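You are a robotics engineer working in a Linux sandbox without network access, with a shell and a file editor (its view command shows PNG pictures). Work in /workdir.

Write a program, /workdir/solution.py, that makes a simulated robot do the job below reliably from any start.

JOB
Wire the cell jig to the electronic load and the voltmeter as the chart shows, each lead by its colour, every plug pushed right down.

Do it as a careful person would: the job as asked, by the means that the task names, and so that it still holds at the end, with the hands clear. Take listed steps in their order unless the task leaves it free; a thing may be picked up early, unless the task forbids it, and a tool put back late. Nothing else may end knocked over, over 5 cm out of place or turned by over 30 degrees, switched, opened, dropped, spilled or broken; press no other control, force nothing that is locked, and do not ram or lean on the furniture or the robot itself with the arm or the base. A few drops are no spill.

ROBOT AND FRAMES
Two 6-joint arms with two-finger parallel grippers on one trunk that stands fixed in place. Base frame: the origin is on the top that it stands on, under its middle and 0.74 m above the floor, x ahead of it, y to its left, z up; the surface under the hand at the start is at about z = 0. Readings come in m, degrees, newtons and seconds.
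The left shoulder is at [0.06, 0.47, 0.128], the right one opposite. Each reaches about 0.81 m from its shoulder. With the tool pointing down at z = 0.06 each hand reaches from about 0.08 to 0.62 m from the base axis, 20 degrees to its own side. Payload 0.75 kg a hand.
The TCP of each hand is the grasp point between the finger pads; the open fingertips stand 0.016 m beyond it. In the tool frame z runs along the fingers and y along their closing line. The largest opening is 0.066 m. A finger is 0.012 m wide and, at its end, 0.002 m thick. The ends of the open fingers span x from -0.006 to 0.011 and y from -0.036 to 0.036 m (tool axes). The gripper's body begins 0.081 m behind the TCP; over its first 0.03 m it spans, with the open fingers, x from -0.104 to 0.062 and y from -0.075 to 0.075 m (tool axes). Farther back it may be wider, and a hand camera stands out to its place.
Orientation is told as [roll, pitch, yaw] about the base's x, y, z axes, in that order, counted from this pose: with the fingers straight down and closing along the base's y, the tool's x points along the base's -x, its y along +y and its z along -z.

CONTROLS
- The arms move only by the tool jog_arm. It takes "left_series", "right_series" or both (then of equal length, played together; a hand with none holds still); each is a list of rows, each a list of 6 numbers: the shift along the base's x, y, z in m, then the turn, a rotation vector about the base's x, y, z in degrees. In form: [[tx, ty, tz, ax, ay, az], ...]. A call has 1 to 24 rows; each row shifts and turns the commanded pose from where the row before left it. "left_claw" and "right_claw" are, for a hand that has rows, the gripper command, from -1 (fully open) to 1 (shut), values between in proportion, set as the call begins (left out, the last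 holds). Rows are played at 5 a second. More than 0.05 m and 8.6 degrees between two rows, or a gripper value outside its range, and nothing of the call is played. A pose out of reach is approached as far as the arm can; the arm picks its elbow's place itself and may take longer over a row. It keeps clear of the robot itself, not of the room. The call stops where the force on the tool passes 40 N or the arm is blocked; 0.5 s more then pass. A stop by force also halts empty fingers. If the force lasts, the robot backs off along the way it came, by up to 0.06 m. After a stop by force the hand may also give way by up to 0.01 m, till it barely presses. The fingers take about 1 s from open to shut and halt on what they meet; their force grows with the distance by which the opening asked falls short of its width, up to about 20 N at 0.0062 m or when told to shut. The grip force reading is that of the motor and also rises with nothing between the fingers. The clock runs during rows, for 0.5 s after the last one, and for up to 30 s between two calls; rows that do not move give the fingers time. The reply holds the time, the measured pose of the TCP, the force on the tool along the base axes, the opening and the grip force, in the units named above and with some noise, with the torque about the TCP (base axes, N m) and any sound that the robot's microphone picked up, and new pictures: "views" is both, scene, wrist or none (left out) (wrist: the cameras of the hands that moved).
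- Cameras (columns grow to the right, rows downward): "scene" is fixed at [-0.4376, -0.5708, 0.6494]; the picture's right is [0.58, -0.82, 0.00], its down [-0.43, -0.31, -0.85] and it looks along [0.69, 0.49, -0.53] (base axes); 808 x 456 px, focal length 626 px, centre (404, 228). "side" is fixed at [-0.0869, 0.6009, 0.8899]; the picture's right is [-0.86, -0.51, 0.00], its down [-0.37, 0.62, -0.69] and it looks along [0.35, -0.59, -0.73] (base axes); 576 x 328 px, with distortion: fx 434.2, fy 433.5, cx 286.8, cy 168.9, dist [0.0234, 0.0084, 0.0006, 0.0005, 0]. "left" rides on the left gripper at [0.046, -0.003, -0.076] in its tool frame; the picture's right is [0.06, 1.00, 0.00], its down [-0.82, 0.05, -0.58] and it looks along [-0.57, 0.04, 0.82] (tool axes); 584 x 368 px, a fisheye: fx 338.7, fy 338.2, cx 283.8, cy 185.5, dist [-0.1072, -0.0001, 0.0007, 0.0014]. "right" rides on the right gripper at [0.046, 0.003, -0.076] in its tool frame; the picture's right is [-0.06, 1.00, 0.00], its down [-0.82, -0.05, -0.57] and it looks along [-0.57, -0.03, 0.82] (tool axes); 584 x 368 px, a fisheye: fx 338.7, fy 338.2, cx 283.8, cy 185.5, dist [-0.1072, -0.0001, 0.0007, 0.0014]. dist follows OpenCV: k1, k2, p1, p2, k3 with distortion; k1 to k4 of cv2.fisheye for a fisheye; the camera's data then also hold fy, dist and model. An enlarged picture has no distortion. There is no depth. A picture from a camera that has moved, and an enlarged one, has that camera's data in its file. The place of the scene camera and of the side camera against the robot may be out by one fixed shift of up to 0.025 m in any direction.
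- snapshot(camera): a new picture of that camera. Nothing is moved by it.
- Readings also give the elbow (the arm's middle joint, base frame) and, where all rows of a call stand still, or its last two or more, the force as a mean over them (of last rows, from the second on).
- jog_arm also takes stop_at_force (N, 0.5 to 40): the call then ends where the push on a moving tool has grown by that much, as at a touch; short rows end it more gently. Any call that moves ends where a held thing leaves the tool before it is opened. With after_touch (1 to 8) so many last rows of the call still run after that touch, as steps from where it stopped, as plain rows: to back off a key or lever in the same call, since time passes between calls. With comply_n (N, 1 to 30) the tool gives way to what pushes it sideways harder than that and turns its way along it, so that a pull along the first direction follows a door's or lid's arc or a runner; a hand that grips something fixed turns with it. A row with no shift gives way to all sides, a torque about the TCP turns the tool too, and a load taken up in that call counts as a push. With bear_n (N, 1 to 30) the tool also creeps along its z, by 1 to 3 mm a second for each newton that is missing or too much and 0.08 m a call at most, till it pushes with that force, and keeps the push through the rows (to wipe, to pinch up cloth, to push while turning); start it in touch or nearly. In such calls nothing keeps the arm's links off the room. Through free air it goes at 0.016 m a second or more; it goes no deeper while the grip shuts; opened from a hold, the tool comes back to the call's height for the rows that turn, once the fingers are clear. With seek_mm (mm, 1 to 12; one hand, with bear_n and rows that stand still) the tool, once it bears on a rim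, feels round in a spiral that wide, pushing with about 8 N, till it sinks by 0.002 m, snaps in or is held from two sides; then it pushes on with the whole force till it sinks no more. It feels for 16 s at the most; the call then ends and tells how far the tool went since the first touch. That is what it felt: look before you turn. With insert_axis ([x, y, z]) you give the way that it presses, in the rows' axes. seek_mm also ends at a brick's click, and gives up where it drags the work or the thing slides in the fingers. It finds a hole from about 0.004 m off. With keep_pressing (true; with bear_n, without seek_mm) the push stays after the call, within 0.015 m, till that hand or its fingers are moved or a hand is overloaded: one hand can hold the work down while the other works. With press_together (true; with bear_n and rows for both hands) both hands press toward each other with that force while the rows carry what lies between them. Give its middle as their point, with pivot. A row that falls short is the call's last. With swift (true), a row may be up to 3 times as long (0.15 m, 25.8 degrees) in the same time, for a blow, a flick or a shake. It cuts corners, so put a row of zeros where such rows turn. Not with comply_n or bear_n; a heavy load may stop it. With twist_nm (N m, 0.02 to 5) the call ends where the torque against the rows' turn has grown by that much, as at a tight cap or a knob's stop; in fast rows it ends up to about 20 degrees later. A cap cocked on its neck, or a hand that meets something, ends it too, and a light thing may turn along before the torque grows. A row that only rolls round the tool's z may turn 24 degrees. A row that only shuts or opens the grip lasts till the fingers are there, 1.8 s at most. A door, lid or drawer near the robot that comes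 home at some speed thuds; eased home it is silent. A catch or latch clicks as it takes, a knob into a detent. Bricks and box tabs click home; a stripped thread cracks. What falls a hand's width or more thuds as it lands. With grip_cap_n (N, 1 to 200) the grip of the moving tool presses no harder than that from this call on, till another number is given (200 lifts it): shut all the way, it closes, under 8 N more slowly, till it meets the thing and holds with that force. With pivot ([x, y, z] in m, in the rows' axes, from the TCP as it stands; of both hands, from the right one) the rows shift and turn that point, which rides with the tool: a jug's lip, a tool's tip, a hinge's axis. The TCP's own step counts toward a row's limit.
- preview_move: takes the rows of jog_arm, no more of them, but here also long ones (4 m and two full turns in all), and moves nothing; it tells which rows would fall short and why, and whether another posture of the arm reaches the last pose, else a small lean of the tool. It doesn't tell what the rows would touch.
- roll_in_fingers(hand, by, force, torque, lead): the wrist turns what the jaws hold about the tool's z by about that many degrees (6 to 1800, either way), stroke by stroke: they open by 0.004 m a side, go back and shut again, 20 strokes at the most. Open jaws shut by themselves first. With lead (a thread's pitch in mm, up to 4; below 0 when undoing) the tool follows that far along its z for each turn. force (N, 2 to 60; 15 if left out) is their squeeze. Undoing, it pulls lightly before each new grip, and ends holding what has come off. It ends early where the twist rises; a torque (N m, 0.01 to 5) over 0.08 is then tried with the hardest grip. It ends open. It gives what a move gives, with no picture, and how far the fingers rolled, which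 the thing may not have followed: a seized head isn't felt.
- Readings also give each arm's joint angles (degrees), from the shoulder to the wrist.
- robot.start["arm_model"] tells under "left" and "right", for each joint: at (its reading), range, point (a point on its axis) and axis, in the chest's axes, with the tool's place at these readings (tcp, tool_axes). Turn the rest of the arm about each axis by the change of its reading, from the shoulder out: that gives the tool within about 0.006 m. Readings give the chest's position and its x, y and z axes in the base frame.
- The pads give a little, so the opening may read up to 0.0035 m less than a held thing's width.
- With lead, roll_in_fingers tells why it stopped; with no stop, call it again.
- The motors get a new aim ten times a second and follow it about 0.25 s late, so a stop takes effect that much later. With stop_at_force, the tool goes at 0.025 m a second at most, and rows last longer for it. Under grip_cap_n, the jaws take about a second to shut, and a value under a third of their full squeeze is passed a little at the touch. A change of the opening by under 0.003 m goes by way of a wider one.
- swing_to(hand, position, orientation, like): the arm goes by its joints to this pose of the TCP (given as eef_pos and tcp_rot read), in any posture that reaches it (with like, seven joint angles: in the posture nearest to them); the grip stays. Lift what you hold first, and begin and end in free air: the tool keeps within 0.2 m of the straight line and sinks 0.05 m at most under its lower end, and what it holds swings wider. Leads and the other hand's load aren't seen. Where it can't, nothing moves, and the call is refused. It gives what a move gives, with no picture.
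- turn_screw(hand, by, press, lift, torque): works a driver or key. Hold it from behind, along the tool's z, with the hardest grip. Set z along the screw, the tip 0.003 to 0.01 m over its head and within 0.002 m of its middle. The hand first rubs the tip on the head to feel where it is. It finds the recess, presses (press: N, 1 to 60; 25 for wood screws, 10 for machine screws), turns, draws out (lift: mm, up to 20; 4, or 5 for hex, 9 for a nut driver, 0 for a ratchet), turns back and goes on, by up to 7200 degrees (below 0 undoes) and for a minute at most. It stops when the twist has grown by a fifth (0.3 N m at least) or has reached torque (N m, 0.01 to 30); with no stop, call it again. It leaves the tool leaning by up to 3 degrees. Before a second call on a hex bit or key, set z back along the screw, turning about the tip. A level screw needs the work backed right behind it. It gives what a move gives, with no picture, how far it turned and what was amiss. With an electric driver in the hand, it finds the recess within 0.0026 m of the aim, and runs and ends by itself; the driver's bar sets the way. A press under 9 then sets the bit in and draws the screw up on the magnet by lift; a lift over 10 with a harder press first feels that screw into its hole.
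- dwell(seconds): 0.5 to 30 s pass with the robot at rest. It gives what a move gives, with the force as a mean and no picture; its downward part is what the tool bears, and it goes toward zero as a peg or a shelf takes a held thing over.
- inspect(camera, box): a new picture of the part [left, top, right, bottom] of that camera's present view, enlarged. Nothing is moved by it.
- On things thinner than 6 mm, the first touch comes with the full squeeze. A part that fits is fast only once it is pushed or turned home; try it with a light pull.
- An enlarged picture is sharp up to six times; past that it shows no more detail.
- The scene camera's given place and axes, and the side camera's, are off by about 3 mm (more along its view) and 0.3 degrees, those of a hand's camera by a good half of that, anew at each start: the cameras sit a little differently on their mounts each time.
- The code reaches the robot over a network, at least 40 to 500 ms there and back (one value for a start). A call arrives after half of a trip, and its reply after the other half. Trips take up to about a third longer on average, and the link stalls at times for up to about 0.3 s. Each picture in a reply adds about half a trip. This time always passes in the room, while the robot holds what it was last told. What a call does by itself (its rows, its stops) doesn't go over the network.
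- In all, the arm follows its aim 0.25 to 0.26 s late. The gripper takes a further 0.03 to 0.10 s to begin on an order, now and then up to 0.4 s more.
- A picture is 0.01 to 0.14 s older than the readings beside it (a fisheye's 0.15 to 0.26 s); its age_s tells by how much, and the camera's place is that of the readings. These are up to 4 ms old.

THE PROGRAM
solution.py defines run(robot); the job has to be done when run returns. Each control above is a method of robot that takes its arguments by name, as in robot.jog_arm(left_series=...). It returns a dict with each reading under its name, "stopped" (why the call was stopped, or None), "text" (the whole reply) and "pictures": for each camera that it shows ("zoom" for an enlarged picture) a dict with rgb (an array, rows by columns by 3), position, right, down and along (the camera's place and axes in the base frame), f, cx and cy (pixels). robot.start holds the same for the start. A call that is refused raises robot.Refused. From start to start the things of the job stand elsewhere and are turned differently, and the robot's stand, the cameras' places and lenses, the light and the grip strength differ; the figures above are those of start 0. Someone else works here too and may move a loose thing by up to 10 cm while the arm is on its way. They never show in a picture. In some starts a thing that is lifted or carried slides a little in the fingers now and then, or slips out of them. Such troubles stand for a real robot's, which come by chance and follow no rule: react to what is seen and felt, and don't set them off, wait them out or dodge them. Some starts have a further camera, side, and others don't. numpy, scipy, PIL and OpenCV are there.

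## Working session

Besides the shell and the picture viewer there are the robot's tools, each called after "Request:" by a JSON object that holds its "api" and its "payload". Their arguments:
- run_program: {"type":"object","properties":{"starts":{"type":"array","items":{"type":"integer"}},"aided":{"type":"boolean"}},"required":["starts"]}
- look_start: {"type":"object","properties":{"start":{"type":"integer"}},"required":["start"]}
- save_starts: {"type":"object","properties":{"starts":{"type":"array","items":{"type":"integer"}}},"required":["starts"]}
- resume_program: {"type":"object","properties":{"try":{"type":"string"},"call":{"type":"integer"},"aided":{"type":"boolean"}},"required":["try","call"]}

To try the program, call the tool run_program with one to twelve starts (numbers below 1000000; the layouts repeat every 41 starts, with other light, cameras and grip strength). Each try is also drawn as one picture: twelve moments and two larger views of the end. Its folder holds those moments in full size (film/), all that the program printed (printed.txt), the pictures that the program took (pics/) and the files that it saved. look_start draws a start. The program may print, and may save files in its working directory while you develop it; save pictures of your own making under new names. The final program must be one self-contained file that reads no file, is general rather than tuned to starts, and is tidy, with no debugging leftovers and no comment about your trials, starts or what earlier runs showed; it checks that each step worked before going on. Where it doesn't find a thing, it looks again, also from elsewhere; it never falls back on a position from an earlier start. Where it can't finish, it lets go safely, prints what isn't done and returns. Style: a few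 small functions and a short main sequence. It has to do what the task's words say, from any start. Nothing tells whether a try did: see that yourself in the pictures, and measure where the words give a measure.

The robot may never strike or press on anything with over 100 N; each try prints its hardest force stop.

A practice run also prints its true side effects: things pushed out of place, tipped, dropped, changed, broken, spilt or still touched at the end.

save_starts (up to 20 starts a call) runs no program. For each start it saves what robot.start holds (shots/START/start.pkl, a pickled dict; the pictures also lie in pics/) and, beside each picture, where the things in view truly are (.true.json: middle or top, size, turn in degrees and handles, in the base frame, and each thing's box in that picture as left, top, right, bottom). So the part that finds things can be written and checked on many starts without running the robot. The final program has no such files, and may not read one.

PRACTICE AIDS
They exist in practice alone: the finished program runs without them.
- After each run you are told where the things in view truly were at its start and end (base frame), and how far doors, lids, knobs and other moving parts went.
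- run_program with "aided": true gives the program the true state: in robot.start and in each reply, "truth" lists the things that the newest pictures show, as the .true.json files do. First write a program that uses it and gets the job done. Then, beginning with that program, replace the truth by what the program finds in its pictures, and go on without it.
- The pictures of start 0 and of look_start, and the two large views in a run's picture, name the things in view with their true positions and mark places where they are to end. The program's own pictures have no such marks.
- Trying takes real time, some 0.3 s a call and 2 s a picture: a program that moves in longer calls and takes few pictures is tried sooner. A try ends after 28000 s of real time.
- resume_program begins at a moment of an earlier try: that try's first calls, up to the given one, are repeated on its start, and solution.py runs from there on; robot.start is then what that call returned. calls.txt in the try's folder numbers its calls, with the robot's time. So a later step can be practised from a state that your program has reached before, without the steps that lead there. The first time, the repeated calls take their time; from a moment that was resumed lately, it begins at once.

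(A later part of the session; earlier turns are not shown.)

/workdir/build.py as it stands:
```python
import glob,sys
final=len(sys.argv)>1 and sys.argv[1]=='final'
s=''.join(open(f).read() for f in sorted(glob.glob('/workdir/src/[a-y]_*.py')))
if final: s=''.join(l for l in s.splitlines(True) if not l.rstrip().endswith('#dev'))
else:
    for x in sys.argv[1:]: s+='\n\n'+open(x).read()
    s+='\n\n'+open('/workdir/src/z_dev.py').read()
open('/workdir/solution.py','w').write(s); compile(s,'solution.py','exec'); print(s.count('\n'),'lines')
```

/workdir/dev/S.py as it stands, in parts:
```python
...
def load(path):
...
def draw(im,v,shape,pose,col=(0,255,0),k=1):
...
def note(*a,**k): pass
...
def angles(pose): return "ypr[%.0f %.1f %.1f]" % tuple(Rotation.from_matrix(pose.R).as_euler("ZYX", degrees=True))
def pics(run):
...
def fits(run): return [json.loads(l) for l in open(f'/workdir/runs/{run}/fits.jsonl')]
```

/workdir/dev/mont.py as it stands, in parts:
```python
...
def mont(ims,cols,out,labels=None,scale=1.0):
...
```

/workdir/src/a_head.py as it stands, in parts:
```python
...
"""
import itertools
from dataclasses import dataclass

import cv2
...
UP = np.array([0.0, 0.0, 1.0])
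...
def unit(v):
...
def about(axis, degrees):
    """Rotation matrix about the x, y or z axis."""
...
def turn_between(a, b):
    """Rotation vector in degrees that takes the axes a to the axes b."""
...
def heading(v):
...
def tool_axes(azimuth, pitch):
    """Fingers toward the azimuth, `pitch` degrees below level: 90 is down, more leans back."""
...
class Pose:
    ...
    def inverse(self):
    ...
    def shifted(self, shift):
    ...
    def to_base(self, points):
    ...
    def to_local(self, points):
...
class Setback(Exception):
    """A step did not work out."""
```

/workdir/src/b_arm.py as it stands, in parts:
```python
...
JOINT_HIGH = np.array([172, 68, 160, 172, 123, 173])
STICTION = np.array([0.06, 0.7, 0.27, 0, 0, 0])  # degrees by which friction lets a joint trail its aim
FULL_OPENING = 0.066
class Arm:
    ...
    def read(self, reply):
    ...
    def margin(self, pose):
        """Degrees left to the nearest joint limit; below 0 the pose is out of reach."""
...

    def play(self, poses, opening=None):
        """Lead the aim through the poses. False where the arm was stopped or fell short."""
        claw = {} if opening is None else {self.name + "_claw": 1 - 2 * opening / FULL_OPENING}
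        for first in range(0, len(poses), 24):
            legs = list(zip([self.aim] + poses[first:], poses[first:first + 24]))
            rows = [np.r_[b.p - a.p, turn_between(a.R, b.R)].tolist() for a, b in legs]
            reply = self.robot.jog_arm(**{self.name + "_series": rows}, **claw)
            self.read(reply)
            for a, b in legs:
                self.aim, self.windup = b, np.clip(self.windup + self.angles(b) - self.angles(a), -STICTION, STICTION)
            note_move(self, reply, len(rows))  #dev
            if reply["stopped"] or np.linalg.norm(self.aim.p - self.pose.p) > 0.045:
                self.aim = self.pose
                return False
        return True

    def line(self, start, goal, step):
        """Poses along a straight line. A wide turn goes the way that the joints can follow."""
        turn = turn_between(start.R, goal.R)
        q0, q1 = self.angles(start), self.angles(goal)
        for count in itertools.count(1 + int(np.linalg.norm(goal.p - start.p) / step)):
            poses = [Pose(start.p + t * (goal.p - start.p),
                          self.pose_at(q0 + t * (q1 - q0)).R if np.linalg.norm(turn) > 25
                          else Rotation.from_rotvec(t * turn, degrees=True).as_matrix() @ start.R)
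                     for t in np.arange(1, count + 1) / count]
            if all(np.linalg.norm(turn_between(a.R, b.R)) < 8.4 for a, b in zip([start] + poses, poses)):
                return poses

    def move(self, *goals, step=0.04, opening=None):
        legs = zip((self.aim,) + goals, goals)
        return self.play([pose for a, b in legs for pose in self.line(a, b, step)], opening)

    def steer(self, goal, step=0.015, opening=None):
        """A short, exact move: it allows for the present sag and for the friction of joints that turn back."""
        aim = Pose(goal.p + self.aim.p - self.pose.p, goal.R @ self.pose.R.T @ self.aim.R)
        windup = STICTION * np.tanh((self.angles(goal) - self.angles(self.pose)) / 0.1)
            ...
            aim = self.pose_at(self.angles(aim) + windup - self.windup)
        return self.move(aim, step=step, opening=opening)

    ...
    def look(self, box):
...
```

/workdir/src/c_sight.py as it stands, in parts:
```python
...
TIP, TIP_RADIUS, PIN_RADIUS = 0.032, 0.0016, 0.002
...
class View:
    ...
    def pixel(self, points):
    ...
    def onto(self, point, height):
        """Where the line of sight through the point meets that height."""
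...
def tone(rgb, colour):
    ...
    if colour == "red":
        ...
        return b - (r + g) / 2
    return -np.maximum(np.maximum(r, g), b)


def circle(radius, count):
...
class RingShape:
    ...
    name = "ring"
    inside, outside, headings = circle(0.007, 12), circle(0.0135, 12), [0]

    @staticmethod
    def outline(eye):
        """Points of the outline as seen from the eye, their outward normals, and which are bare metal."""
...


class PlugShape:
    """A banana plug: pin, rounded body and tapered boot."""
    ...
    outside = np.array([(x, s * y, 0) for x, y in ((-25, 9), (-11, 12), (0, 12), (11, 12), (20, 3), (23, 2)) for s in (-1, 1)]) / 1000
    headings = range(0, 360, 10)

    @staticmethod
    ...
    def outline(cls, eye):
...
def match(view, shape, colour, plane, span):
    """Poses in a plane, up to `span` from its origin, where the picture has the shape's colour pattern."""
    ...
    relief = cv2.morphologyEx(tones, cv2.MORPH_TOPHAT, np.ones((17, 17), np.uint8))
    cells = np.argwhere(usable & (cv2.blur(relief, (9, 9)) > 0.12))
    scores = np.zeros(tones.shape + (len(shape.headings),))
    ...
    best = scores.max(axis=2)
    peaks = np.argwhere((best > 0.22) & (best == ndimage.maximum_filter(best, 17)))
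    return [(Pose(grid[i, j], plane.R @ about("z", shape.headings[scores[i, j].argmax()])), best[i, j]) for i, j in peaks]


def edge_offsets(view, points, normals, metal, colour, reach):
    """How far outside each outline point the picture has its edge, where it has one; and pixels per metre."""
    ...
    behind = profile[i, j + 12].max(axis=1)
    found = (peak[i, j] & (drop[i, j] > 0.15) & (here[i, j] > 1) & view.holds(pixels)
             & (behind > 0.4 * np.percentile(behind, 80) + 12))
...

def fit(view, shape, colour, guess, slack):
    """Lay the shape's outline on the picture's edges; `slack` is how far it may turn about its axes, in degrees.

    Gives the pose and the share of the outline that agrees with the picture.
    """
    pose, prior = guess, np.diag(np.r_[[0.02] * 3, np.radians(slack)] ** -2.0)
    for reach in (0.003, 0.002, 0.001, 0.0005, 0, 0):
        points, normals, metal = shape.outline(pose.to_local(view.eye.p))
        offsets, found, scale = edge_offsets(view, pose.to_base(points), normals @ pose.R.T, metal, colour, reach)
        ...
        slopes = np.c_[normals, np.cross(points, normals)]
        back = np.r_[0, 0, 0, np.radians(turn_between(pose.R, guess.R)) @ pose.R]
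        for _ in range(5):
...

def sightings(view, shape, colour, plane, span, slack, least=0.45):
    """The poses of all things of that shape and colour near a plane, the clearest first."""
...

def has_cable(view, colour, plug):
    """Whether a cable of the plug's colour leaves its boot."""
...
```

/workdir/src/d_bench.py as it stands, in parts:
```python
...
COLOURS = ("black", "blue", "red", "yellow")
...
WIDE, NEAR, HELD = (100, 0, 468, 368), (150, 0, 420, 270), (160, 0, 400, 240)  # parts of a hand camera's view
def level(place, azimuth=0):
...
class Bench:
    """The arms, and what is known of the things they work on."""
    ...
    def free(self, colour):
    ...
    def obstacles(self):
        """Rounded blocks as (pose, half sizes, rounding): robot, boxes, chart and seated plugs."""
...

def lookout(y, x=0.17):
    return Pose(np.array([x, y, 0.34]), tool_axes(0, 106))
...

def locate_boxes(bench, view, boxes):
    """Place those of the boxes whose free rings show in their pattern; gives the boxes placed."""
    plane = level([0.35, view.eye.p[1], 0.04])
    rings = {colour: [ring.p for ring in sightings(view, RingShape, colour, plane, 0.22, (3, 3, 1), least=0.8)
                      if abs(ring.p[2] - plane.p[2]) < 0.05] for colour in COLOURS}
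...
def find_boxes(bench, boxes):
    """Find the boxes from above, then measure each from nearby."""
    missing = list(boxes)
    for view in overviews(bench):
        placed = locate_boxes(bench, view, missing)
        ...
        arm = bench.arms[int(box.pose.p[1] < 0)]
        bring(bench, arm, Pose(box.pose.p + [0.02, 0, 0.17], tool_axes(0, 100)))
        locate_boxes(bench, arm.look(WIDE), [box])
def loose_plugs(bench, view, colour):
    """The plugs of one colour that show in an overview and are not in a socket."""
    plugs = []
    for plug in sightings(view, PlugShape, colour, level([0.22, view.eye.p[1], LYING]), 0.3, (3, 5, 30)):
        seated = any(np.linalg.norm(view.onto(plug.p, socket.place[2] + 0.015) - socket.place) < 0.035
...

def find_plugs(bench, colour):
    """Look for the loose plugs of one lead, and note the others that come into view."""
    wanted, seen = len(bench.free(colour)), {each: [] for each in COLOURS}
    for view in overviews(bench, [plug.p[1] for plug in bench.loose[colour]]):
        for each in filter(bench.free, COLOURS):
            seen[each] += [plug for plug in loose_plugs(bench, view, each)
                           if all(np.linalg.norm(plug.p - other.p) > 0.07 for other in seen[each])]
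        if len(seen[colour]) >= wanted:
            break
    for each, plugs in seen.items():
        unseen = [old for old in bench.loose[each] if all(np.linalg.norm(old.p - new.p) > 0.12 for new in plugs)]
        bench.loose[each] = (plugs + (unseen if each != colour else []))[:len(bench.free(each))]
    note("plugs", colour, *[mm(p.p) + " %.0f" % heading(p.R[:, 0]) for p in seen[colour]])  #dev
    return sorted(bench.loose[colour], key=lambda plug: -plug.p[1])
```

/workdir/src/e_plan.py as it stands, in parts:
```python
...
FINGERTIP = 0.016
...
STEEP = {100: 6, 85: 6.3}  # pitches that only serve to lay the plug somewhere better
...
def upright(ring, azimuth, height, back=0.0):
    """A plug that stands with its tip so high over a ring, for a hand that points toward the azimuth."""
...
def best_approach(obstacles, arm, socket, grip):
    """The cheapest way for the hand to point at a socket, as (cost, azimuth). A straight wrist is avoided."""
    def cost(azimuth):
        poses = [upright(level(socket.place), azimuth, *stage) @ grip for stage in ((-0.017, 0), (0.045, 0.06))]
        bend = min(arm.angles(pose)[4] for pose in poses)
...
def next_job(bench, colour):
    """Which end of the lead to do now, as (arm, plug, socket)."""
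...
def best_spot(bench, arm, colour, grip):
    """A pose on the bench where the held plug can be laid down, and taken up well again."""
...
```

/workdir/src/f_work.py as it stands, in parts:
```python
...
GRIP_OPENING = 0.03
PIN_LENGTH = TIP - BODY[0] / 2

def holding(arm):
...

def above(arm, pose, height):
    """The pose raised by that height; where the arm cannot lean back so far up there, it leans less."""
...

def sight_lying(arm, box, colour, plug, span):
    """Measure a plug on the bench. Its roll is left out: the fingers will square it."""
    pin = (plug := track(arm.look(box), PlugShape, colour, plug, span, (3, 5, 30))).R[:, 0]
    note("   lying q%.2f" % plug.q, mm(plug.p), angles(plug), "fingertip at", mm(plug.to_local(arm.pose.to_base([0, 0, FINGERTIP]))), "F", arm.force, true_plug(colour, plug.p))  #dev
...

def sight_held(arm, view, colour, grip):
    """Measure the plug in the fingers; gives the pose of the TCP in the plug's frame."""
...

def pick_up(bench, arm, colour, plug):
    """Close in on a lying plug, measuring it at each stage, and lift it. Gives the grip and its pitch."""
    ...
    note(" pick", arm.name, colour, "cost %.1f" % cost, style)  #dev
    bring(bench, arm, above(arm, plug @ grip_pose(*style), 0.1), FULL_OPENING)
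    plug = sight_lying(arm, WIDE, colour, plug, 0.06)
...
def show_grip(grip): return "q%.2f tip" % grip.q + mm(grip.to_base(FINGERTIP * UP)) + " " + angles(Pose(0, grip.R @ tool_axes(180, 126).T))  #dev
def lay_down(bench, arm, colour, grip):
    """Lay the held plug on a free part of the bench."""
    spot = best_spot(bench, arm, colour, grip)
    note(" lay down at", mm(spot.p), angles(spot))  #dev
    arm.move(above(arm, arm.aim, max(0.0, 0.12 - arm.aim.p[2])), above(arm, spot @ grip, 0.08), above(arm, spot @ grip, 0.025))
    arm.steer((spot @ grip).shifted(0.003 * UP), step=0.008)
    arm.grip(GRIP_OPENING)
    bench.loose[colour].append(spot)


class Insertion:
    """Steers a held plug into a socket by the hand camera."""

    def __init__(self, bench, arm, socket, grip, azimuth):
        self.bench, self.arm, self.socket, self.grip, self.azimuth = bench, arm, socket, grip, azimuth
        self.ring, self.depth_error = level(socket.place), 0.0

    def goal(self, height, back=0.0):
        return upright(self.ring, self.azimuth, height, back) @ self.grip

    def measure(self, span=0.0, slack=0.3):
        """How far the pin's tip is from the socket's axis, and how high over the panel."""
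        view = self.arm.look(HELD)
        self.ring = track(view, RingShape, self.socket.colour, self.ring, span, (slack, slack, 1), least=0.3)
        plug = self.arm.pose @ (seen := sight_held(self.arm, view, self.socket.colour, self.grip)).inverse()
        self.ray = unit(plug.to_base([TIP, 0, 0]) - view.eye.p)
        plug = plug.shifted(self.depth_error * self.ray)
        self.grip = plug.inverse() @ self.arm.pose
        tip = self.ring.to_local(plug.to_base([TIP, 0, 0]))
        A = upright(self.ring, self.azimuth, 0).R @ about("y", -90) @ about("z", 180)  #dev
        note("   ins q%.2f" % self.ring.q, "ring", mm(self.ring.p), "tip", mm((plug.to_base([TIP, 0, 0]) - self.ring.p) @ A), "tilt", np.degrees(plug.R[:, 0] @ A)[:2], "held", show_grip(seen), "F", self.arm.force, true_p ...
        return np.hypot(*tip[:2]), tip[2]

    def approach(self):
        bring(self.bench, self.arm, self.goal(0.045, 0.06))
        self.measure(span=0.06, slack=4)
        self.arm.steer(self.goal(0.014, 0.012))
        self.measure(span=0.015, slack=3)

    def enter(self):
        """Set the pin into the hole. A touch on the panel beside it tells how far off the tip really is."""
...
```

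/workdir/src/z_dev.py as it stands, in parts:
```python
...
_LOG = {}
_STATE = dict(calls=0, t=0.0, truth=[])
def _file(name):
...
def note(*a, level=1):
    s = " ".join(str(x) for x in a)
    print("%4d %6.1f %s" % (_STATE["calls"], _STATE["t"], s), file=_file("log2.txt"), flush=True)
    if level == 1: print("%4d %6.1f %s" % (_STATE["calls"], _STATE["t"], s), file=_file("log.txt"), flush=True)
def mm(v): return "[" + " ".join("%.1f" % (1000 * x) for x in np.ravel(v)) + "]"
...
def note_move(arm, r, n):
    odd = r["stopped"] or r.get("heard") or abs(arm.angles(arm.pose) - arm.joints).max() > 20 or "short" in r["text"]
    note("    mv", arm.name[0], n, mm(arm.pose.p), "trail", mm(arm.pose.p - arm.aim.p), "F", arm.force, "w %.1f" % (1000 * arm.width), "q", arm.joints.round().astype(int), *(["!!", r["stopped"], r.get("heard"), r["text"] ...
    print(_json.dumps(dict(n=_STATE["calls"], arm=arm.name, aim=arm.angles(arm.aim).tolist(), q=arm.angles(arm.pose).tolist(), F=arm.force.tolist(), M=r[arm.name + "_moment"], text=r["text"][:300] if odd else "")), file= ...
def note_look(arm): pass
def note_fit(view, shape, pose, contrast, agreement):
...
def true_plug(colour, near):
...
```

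```bash
cd /workdir && python - <<'EOF'
p='/workdir/src/c_sight.py'; s=open(p).read()
s=s.replace("    return -np.maximum(np.maximum(r, g), b)\n","    return 0.6 * np.min([r, g, b], axis=0) - 1.6 * np.max([r, g, b], axis=0)\n")
a=s.index("def fit("); b=s.index("        points, normals, metal = shape.outline")
s=s[:a]+'''def fit(view, shape, colour, guess, slack):
    """Lay the shape's outline on the picture's edges; gives its pose and the share of it that agrees.

    `slack` is how far it may shift along its axes (mm) and turn about them (degrees).
    """
    pose, prior = guess, np.diag(np.r_[np.divide(slack[:3], 1000), np.radians(slack[3:])] ** -2.0)
    for reach in np.minimum([3, 2, 1, 0.5, 0, 0], slack[0]) / 1000:
'''+s[b:]
s=s.replace("back = np.r_[0, 0, 0, np.radians","back = np.r_[pose.to_local(guess.p), np.radians")
s=s.replace("(cv2.blur(relief, (9, 9)) > 0.12)","(cv2.blur(relief, (9, 9)) > 0.1)").replace("(best > 0.22)","(best > 0.12)")
open(p,'w').write(s)
EOF
cd dev && cat > t7.py <<'EOF'
from S import *
run='010_start7'; P=pics(run); F=fits(run)
def desc(v,p,q):
    c=v.eye.inverse()@p; return '%.2f d%.1f p%.1f'%(q,1000*np.linalg.norm(c.to_base([TIP,0,0])),np.degrees(c.R[2,0]))
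for col,ns in (('black',range(64,95,2)),('blue',range(193,214,2))):
    f=[f for f in F if f['n']==ns[0] and f['shape']=='PlugShape'][0]; v=load(P[ns[0]]); C=v.eye.inverse()@Pose(np.array(f['p']),np.array(f['R']))
    for n in ns:
        v=load(P[n]); g=v.eye@C
        out=[desc(v,*fit(v,PlugShape,col,g,(.5,1,.03,.1,.1,1)))]+[desc(v,*fit(v,PlugShape,col,g@Pose(np.zeros(3),about('y',a)),(s,3,3,.1,5,2))) for a,s in((0,.5),(0,3),(-4,1),(4,1))]
        print(n,' | '.join(out))
for n,col in((33,'black'),(45,'black'),(517,'yellow'),(446,'red')):
    f=[f for f in F if f['n']==n][0]; v=load(P[n])
    for g,c in match(v,PlugShape,col,level(v.onto(np.array(f['p']),.007)),.03):
        print(n,'%.2f'%c,*['%.2f z%.0f %s'%(q,p.p[2]*1000,angles(p)) for p,q in(fit(v,PlugShape,col,g@Pose(np.zeros(3),about('x',r)),(20,20,20,s,5,30)) for r,s in((0,3),(30,10),(-30,10),(45,10)))],sep=' | ')
EOF
python t7.py
```

```text
64 0.46 d109.8 p-1.1 | 0.46 d109.8 p-1.1 | 0.46 d109.8 p-1.1 | 0.45 d109.8 p-1.1 | 0.53 d110.9 p0.9
66 0.44 d109.9 p-1.1 | 0.45 d109.8 p-0.9 | 0.45 d109.8 p-0.9 | 0.45 d109.8 p-1.0 | 0.45 d109.8 p-0.9
68 0.43 d109.9 p-1.1 | 0.44 d109.7 p-1.0 | 0.31 d105.8 p-6.8 | 0.31 d105.8 p-6.9 | 0.44 d109.8 p-1.0
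70 0.41 d109.9 p-1.1 | 0.42 d109.8 p-1.1 | 0.42 d109.8 p-1.1 | 0.42 d109.8 p-1.1 | 0.42 d109.8 p-1.1
72 0.40 d109.9 p-1.1 | 0.40 d109.7 p-1.2 | 0.40 d109.7 p-1.2 | 0.39 d109.6 p-1.3 | 0.40 d109.7 p-1.2
74 0.34 d109.8 p-1.0 | 0.37 d110.2 p-0.1 | 0.36 d110.2 p-0.1 | 0.35 d110.0 p-0.4 | 0.39 d111.7 p2.8
76 0.31 d109.8 p-1.0 | 0.37 d109.9 p0.4 | 0.28 d105.1 p-6.7 | 0.32 d105.1 p-6.8 | 0.37 d110.3 p1.1
78 0.36 d109.8 p-1.0 | 0.39 d111.0 p1.3 | 0.38 d110.4 p0.3 | 0.38 d110.0 p-0.5 | 0.39 d111.9 p3.2
80 0.42 d109.8 p-1.0 | 0.42 d109.8 p-0.9 | 0.42 d109.8 p-0.9 | 0.42 d109.8 p-0.9 | 0.42 d109.8 p-0.8
82 0.34 d109.8 p-1.0 | 0.35 d110.3 p0.1 | 0.35 d110.3 p0.1 | 0.36 d109.2 p-1.9 | 0.39 d111.5 p2.4
84 0.33 d109.8 p-1.0 | 0.42 d110.8 p1.9 | 0.42 d110.8 p1.9 | 0.42 d110.7 p1.8 | 0.42 d110.8 p2.0
86 0.36 d109.8 p-1.0 | 0.41 d110.7 p0.7 | 0.41 d110.7 p0.7 | 0.39 d109.6 p-1.4 | 0.39 d110.7 p0.8
88 0.38 d109.8 p-1.0 | 0.41 d110.2 p0.0 | 0.40 d110.5 p0.6 | 0.28 d107.4 p-4.6 | 0.35 d112.9 p5.6
90 0.27 d109.8 p-1.0 | 0.31 d110.2 p-0.1 | 0.30 d109.8 p-0.5 | 0.31 d110.1 p-0.4 | 0.31 d111.5 p2.7
92 0.27 d109.8 p-1.0 | 0.30 d110.1 p-0.2 | 0.30 d110.1 p-0.1 | 0.30 d110.0 p-0.4 | 0.29 d111.0 p2.0
94 0.26 d109.8 p-1.0 | 0.28 d109.6 p-0.9 | 0.25 d106.5 p-3.8 | 0.28 d108.9 p-2.0 | 0.27 d110.7 p1.5
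193 0.47 d111.1 p1.8 | 0.46 d111.1 p1.8 | 0.47 d111.1 p1.8 | 0.47 d111.1 p1.8 | 0.47 d111.1 p1.8
195 0.47 d111.2 p1.8 | 0.47 d110.9 p1.9 | 0.47 d110.9 p1.9 | 0.46 d110.9 p1.8 | 0.47 d110.9 p1.9
197 0.47 d111.2 p1.8 | 0.46 d111.0 p1.6 | 0.40 d109.2 p-1.9 | 0.40 d109.2 p-2.0 | 0.46 d111.0 p1.7
199 0.45 d111.1 p1.8 | 0.47 d110.8 p1.8 | 0.47 d110.8 p1.8 | 0.47 d110.8 p1.8 | 0.47 d110.8 p1.9
201 0.48 d111.2 p1.8 | 0.49 d111.1 p1.7 | 0.49 d111.1 p1.7 | 0.42 d110.2 p-0.2 | 0.49 d111.1 p1.7
203 0.43 d111.2 p1.8 | 0.48 d111.9 p3.6 | 0.48 d111.9 p3.7 | 0.41 d109.6 p-1.2 | 0.48 d111.9 p3.7
205 0.43 d111.2 p1.8 | 0.44 d111.6 p2.9 | 0.30 d107.3 p-4.6 | 0.30 d107.3 p-4.7 | 0.43 d112.8 p5.7
207 0.42 d111.2 p1.8 | 0.46 d110.8 p1.2 | 0.46 d110.8 p1.3 | 0.46 d110.7 p1.2 | 0.45 d110.8 p1.3
209 0.44 d111.2 p1.8 | 0.49 d110.6 p0.8 | 0.49 d110.6 p0.8 | 0.41 d108.5 p-3.0 | 0.49 d110.6 p0.8
211 0.39 d111.2 p1.8 | 0.42 d110.8 p1.4 | 0.44 d110.0 p-0.1 | 0.44 d110.0 p-0.2 | 0.42 d110.8 p1.5
213 0.40 d111.2 p1.8 | 0.45 d112.4 p4.6 | 0.44 d112.4 p4.6 | 0.31 d107.4 p-4.6 | 0.44 d112.5 p4.9
33 | 0.32 | 0.09 z20 ypr[-103 5.0 -0.2] | 0.32 z9 ypr[-98 1.2 26.0] | 0.20 z24 ypr[-100 9.6 -26.8] | 0.18 z22 ypr[-101 7.2 47.1]
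45 | 0.34 | 0.13 z8 ypr[-99 0.9 -0.1] | 0.44 z6 ypr[-98 -2.8 14.1] | 0.36 z6 ypr[-99 -1.8 -23.4] | 0.39 z2 ypr[-98 -4.2 29.9]
517 | 1.29 | 0.48 z7 ypr[98 1.5 -1.7] | 0.83 z8 ypr[97 -1.3 40.2] | 0.82 z9 ypr[97 -2.9 -39.9] | 0.84 z8 ypr[97 -1.4 45.0]
446 | 1.06 | 0.28 z16 ypr[109 3.6 -3.5] | 0.26 z12 ypr[108 2.2 30.5] | 0.34 z20 ypr[113 2.9 -22.1] | 0.26 z11 ypr[108 3.5 43.3]
```

```bash
cd /workdir/dev && cat > t8.py <<'EOF'
from S import *
from mont import mont
run='010_start7'; P=pics(run); F=fits(run); ims=[]
for n,col in((33,'black'),(45,'black'),(57,'black'),(446,'red'),(64,'black')):
    f=[f for f in F if f['n']==n][0]; v=load(P[n]); K=3
    g=match(v,PlugShape,col,level(v.onto(np.array(f['p']),.007)),.03)[0][0] if n!=64 else Pose(np.array(f['p']),np.array(f['R']))
    im=cv2.resize((v.rgb[...,::-1]*1.9).clip(0,255).astype(np.uint8),None,fx=K,fy=K,interpolation=cv2.INTER_CUBIC); draw(im,v,PlugShape,g,k=K)
    X,N,m=PlugShape.outline(g.to_local(v.eye.p)); o,fo,sc=edge_offsets(v,g.to_base(X),N@g.R.T,m,col,.003)
    for q in v.pixel(g.to_base(X+o[:,None]*N))[fo]: cv2.circle(im,tuple(((q+.5)*K).astype(int).tolist()),2,(0,0,255),-1)
    ims.append(cv2.getRectSubPix(im,(380,800),tuple((v.pixel(g.to_base([0.005 if n!=64 else .018,0,0]))*K).tolist())))
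mont(ims,5,'v/a.png')
EOF
python t8.py
```

```text
(no output)
```

View /workdir/dev/v/a.png

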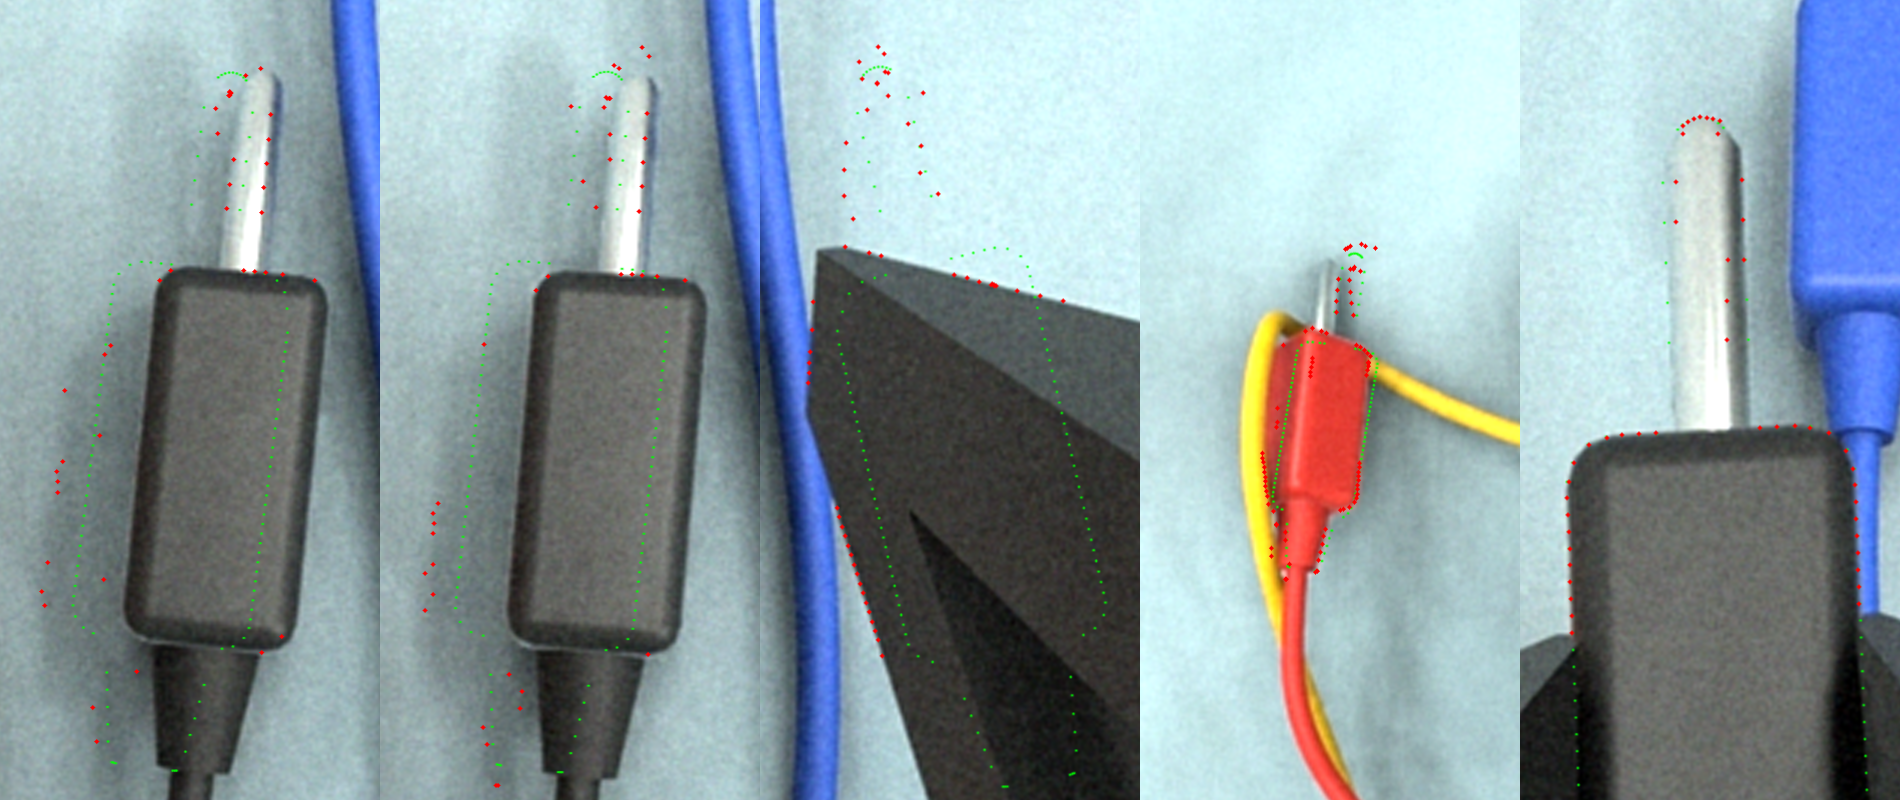

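```bash
cd /workdir && cat > dev/ed.py <<'EOF'
def edit(name,*pairs):
    import glob
    p=glob.glob(f'/workdir/src/{name}_*.py')[0]; s=open(p).read()
    for pr in pairs:
        if len(pr)==2:
            assert s.count(pr[0])==1,(s.count(pr[0]),pr[0]); s=s.replace(*pr)
        else:
            assert s.count(pr[0])==1,(s.count(pr[0]),pr[0]); a=s.index(pr[0]); b=s.index(pr[1],a+1) if pr[1] else len(s); s=s[:a]+pr[2]+s[b:]
    open(p,'w').write(s)
EOF
cd dev && python - <<'EOF'
from ed import edit
edit('a',("import itertools\n","import itertools\nfrom contextlib import suppress\n"))
edit('b',("    def play(","    def line(",'''    def play(self, poses, opening=None):
        """Lead the aim through the poses. After a stop, or a row that falls short, the aim is where the tool is."""
        claw = {} if opening is None else {self.name + "_claw": 1 - 2 * opening / FULL_OPENING}
        for first in range(0, len(poses), 24):
            legs = list(itertools.pairwise([poses[first - 1] if first else self.aim] + poses[first:first + 24]))
            rows = [np.r_[b.p - a.p, turn_between(a.R, b.R)].tolist() for a, b in legs]
            reply = self.robot.jog_arm(**{self.name + "_series": rows}, **claw)
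            self.read(reply)
            for a, b in legs:
                self.aim, self.windup = b, np.clip(self.windup + self.angles(b) - self.angles(a), -STICTION, STICTION)
            note_move(self, reply, len(rows))  #dev
            if reply["stopped"] or "short" in reply["text"]:
                missed, self.aim = np.linalg.norm(poses[-1].p - self.pose.p), self.pose
                if reply["stopped"] or missed > 0.04:
                    raise Setback(f"the {self.name} arm did not get where it was sent")
                return

'''),("        return self.play([pose for","        self.play([pose for"),("        return self.move(aim","        self.move(aim"),("[0.06, 0.7, 0.27, 0, 0, 0]","[0.06, 0.45, 0.25, 0, 0, 0]"))
edit('c',("np.minimum([3, 2, 1, 0.5, 0, 0], slack[0])","np.minimum([5, 3, 2, 1, 0.5, 0, 0], slack[0])"),
("(here[i, j] > 1)","(here[i, j] > 1 + metal)"),
("def sightings(","def has_cable(",'''def best_fit(view, shape, colour, guesses, slack):
    """The best fit from any of the guesses, each also tried in the shape's other attitudes."""
    best = (None, 0)
    for roll, guess in itertools.product(shape.rolls, guesses):
        if best[1] < 0.75:
            best = max(best, fit(view, shape, colour, Pose(guess.p, guess.R @ about("x", roll)), slack), key=lambda item: item[1])
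    return best


def sightings(view, shape, colour, plane, span, least):
    """The poses of all things of that shape and colour near a plane, the clearest first."""
    found = []
    for guess, contrast in match(view, shape, colour, plane, span):
        if contrast > 0.25:
            pose, agreement = best_fit(view, shape, colour, [guess], shape.slack)
            if agreement > least:
                found.append((contrast * agreement ** 2, pose))
                note_fit(view, shape, pose, contrast, agreement)  #dev
    return [pose for _, pose in sorted(found, key=lambda item: -item[0])]


def track(view, shape, colour, last, span, slack=None, least=0.4):
    """The present pose of a thing that was at `last`, give or take `span`."""
    matches = sorted(match(view, shape, colour, last, span), key=lambda item: -item[1]) if span else []
    pose, agreement = best_fit(view, shape, colour, [last] + [guess for guess, _ in matches[:4]], slack or shape.slack)
    if pose is not None: note_fit(view, shape, pose, 0, agreement); pose.q = agreement  #dev
    note("    track", shape.name, colour, "%.2f" % agreement, *([mm(pose.p), angles(pose), "moved", mm(pose.p - last.p)] if pose else []), level=2)  #dev
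    if agreement < least:
        raise Setback(f"lost sight of the {colour} {shape.name}")
    return pose


'''),
("    inside, outside, headings = circle(0.007, 12), circle(0.0135, 12), [0]\n","    inside, outside = circle(0.007, 12), circle(0.0135, 12)\n    headings, rolls, slack = [0], [0], (20, 20, 20, 4, 4, 1)\n"),
("    headings = range(0, 360, 10)\n","    headings, rolls, slack = range(0, 360, 10), [0, 30, -30], (20, 20, 20, 3, 5, 30)\n"))
edit('d',("def lookout(","def locate_boxes(",'''def above(arm, pose, height=0.0):
    """The pose raised by that height. Where the arm cannot lean back so far up there, it leans less."""
    options = [Pose(pose.p + height * UP, pose.R @ about("y", -less)) for less in range(0, 41, 4)]
    return next((option for option in options if arm.margin(option) > 3), max(options, key=arm.margin))


def lookout(arm, x, y):
    """A pose from which the hand camera has a wide view of the bench round that place."""
    place = [np.clip(x + 0.03, 0.1, 0.3), arm.side * np.clip(arm.side * y, 0.08, 0.33), 0.34]
    return above(arm, Pose(np.array(place), tool_axes(0, 106)))


def rise(arm, height=0.17):
    if arm.aim.p[2] < height - 0.01:
        arm.move(above(arm, arm.aim, height - arm.aim.p[2]))


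def park(arm):
    """Rise clear of the leads and go to the arm's own side."""
    home = lookout(arm, 0.17, arm.side)
    if np.linalg.norm(arm.aim.p - home.p) > 0.02:
        rise(arm)
        arm.move(home)


def bring(bench, arm, *goals, opening=None):
    """Send one arm somewhere, with the other one out of its way."""
    for other in bench.arms:
        if other is not arm:
            park(other)
    arm.move(*goals, opening=opening)


def overviews(bench, likely):
    """Pictures of the bench from above, from all over. Places on the list `likely`, which may grow, come first."""
    others = [(x, y) for x in (0.17, 0.27, 0.07) for y in (0.16, -0.16, -0.04, 0.04, 0.3, -0.3)]
    while others:
        x, y = (likely or others).pop(0)[:2]
        arm = bench.arms[int(y < 0)]
        rise(arm)
        bring(bench, arm, lookout(arm, x, y), opening=FULL_OPENING)
        yield arm.look(WIDE)


'''),("plane, 0.22, (3, 3, 1), least=0.8)","plane, 0.22, least=0.8)"),("overviews(bench):","overviews(bench, []):"),
("Pose(box.pose.p + [0.02, 0, 0.17], tool_axes(0, 100)))","above(arm, Pose(box.pose.p - [0.05, 0, 0], tool_axes(0, 95)), 0.15))"),
("LYING]), 0.3, (3, 5, 30)):","LYING]), 0.3, least=0.45):"),
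("def find_plugs(",None,'''def find_plugs(bench, colour):
    """Look for the loose plugs of one lead, and note the others that come into view."""
    seen, likely = {each: [] for each in COLOURS}, [plug.p for plug in bench.loose[colour]]
    for view in overviews(bench, likely):
        before = len(seen[colour])
        for each in filter(bench.free, COLOURS):
            seen[each] += [plug for plug in loose_plugs(bench, view, each)
                           if all(np.linalg.norm(plug.p - other.p) > 0.07 for other in seen[each])]
        if len(seen[colour]) >= len(bench.free(colour)):
            break
        if len(seen[colour]) > before and not likely:
            likely.append(seen[colour][0].to_base([-0.42, 0, 0]))
    for each, plugs in seen.items():
        unseen = [old for old in bench.loose[each] if all(np.linalg.norm(old.p - new.p) > 0.12 for new in plugs)]
        bench.loose[each] = (plugs + (unseen if each != colour else []))[:len(bench.free(each))]
    note("plugs", colour, *[mm(p.p) + " %.0f" % heading(p.R[:, 0]) for p in seen[colour]])  #dev
    return sorted(bench.loose[colour], key=lambda plug: -plug.p[1])


'''))
edit('e',("((-0.017, 0), (0.045, 0.06))","((-0.017, 0), (0.04, 0.09))"))
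edit('f',("def above(","def sight_lying(",""),("PlugShape, colour, plug, span, (3, 5, 30))","PlugShape, colour, plug, span, least=0.35)"),
("def sight_held(","def pick_up(",'''def sight_held(arm, view, colour, grip, settled=False):
    """Measure the plug in the fingers; gives the pose of the TCP in the plug's frame.

    Clutter behind the pin spoils the measure, so a settled grip is kept unless the plug has plainly slid.
    """
    if not holding(arm):
        raise Setback(f"the {colour} plug is not in the fingers")
    last = arm.pose @ grip.inverse()
    plug, agreement = fit(view, PlugShape, colour, last, (0.7, 1, 0.03, 0.1, 0.1, 1) if settled else (0.7, 2, 3, 0.1, 5, 2))
    slid, better = max((fit(view, PlugShape, colour, Pose(last.p, last.R @ about("y", pitch)), (5, 2, 3, 0.1, 8, 2))
                        for pitch in (0, -8, 8)), key=lambda item: item[1])
    if better > agreement + (0.12 if settled else 0.03):
        plug, agreement = slid, better
    note_fit(view, PlugShape, plug, 0, agreement)  #dev
    if agreement < 0.12:
        raise Setback(f"the {colour} plug sits badly in the fingers")
    grip = plug.inverse() @ arm.pose
    grip.q = agreement  #dev
    return grip


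'''),("0.1), FULL_OPENING)","0.1), opening=FULL_OPENING)"),
("def lay_down(",None,'''def lay_down(bench, arm, colour, grip):
    """Lay the held plug on a free part of the bench."""
    spot = best_spot(bench, arm, colour, grip)
    note(" lay down at", mm(spot.p), angles(spot))  #dev
    rise(arm, 0.11)
    arm.move(above(arm, spot @ grip, 0.08), above(arm, spot @ grip, 0.025))
    arm.steer((spot @ grip).shifted(0.003 * UP), step=0.008)
    bench.loose[colour].append(spot)


class Insertion:
    """Steers a held plug into a socket by the hand camera."""

    def __init__(self, arm, socket, grip, azimuth):
        self.arm, self.socket, self.grip, self.azimuth = arm, socket, grip, azimuth
        self.ring = level(socket.place)
        self.off = self.height = np.inf  # of the pin's tip: from the socket's axis, and over the panel
        self.beyond = 0.0  # how much farther from the camera the tip is than it looks

    def sight_line(self):
        """The direction from the camera to the tip, in the plug's frame."""
        return unit([TIP, 0, 0] - self.grip.to_base(CAMERA))

    def goal(self, height, back=0.0):
        return upright(self.ring, self.azimuth, height, back) @ self.grip.shifted(-self.beyond * self.sight_line())

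    def glide(self, height, short=0.0):
        """The pose at that height in which the camera sees the tip so far short of the hole."""
        down, _, back = self.sight_line()
        return self.goal(height, short - height * back / max(down, 0.28))

    def measure(self, span=0.0, box=HELD):
        """Look at ring and plug. Without a span to search in, both are expected where they were."""
        view = self.arm.look(box)
        self.grip = sight_held(self.arm, view, self.socket.colour, self.grip, settled=not span)
        self.ring = track(view, RingShape, self.socket.colour, self.ring, span,
                          slack=None if span else (3, 3, 3, 0.3, 0.3, 1), least=0.5 if span else 0.3)
        plug = self.arm.pose @ self.grip.inverse()
        tip = self.ring.to_local(plug.to_base([TIP, 0, 0] + self.beyond * self.sight_line()))
        self.off, self.height = np.hypot(*tip[:2]), tip[2]
        A = upright(self.ring, self.azimuth, 0).R @ about("y", -90) @ about("z", 180)  #dev
        note("   ins q%.2f" % self.ring.q, "tip", mm(self.ring.R @ tip @ A), "tilt", np.degrees(plug.R[:, 0] @ A)[:2], "held", show_grip(self.grip), "F", self.arm.force, true_plug(self.socket.colour, plug.p))  #dev

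    def approach(self, bench):
        """Carry the plug to where the ring comes into view; where it does not, look from farther off."""
        for height in (0.04, 0.07, 0.1):
            bring(bench, self.arm, self.glide(height))
            with suppress(Setback):
                self.measure(span=0.12, box=WIDE)
                self.socket.box.pose = self.socket.box.pose.shifted((self.ring.p - self.socket.place) * [1, 1, 0])
                return
        raise Setback(f"could not line the plug up with {self.socket}")

    def enter(self):
        """Set the pin into the hole. A touch on the panel beside it tells where the tip really is."""
        for _ in range(5):
            self.arm.steer(self.glide(0.012, short=0.016))
            self.measure(span=0.02)
            for height in (0.007, 0.003, 0.0025, 0.002, 0.002):
                self.arm.steer(self.goal(height), step=0.012)
                self.measure()
                if self.height < 0.0005 or (self.off < 0.0013 and self.height < 0.0055):
                    break
            for depth in (0.004, 0.008):
                self.arm.steer(self.goal(-depth), step=0.004)
                self.measure()
                if self.height < -0.0035:
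                    return
                if self.height > -0.0012:
                    break
            self.beyond = np.clip(self.beyond + 0.7 * min(self.height, 0.001) / self.sight_line()[0], -0.003, 0.003)
            note("  on the panel; beyond", mm(self.beyond))  #dev
            self.arm.move(self.arm.aim.shifted(0.016 * UP))
        raise Setback(f"the pin did not find {self.socket}")

    def push(self):
        """Push until the plug snaps home or will go no farther, then take the push off."""
        arm, down = self.arm, -self.ring.R[:, 2]
        trail, pressed = arm.aim.p - arm.pose.p, 0.0
        with suppress(Setback):
            for _ in range(10):
                arm.move(arm.aim.shifted(0.004 * down), step=0.0025)
                pressed = (arm.aim.p - arm.pose.p - trail) @ down
                if "snap" in arm.heard or pressed > 0.022 or arm.force[2] > 27:
                    break
            note("  pushed", mm(pressed), arm.force, arm.heard)  #dev
            arm.move(arm.aim.shifted(-(pressed + 0.003) * down), step=0.008)
        self.measure()
        return self.height < 0.0012 - PIN_LENGTH

    def seat(self):
        """Push the plug right down, with a fresh grip if need be."""
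        for _ in range(3):
            if self.push():
                return
            self.arm.grip(GRIP_OPENING)
            self.grip = self.grip.shifted(-0.002 * UP - self.grip.to_base(FINGERTIP * UP))
            self.arm.steer(self.goal(self.height), step=0.004)
            self.arm.grip(0)
        raise Setback(f"the plug did not go home in {self.socket}")

    def leave(self):
        self.arm.grip(0.028)
        self.arm.steer(self.goal(0.005, 0.025))
        self.arm.move(self.goal(0.06, 0.07), step=0.025)


def plug_in(bench, colour):
    """Take one end of a lead to its socket, or at least to where it can be gripped for that."""
    arm, plug, socket = next_job(bench, colour)
    grip = insertion = None
    try:
        grip, pitch = pick_up(bench, arm, colour, plug)
        cost, azimuth = best_approach(bench.obstacles(), arm, socket, grip)
        note(" insert", socket, "cost %.1f az %d" % (cost, azimuth))  #dev
        if pitch in STEEP or cost > 12:
            raise Setback(f"the {colour} plug has to be laid down and gripped anew")
        insertion = Insertion(arm, socket, grip, azimuth)
        insertion.approach(bench)
        insertion.enter()
        insertion.seat()
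        socket.plugged = True
        note("DONE", socket)  #dev
    except Setback as setback:  #dev
        note("SETBACK", setback)  #dev
    finally:
        if insertion and insertion.height < -0.008:
            insertion.leave()
        else:
            with suppress(Setback):
                if grip and holding(arm):
                    lay_down(bench, arm, colour, grip)
            arm.grip(GRIP_OPENING)
        rise(arm)


def run(robot):
    bench = Bench(robot)
    for arm in sorted(bench.arms, key=lambda arm: -abs(arm.pose.p[1])):
        park(arm)
    find_boxes(bench, bench.boxes)
    for colour in COLOURS:
        for _ in range(5):
            if _STATE["setbacks"] >= 3: break  #dev
            if bench.free(colour):
                try:
                    plug_in(bench, colour)
                except Setback as setback:
                    note("SETBACK", setback)  #dev
                    break
    for arm in bench.arms:
        park(arm)
    for socket in bench.sockets:
        if not socket.plugged:
            print(f"Not done: {socket} has no plug.")
'''),("PIN_LENGTH = TIP","CAMERA = np.array([0.046, 0, -0.076])  # in the tool frame\nPIN_LENGTH = TIP"))
edit('z',("dict(calls=0,","dict(setbacks=0, calls=0,"),('''    s = " ".join(str(x) for x in a)\n''','''    s = " ".join(str(x) for x in a); _STATE["setbacks"] += s.startswith("SETBACK")\n'''),
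('''r["text"][:200] if "short" in r["text"] else ""''','''[l for l in r["text"].split("\\n") if "short" in l]'''),(''', text=r["text"][:300] if odd else ""''',''))
EOF
cd .. && python build.py
```

```text
971 lines
```

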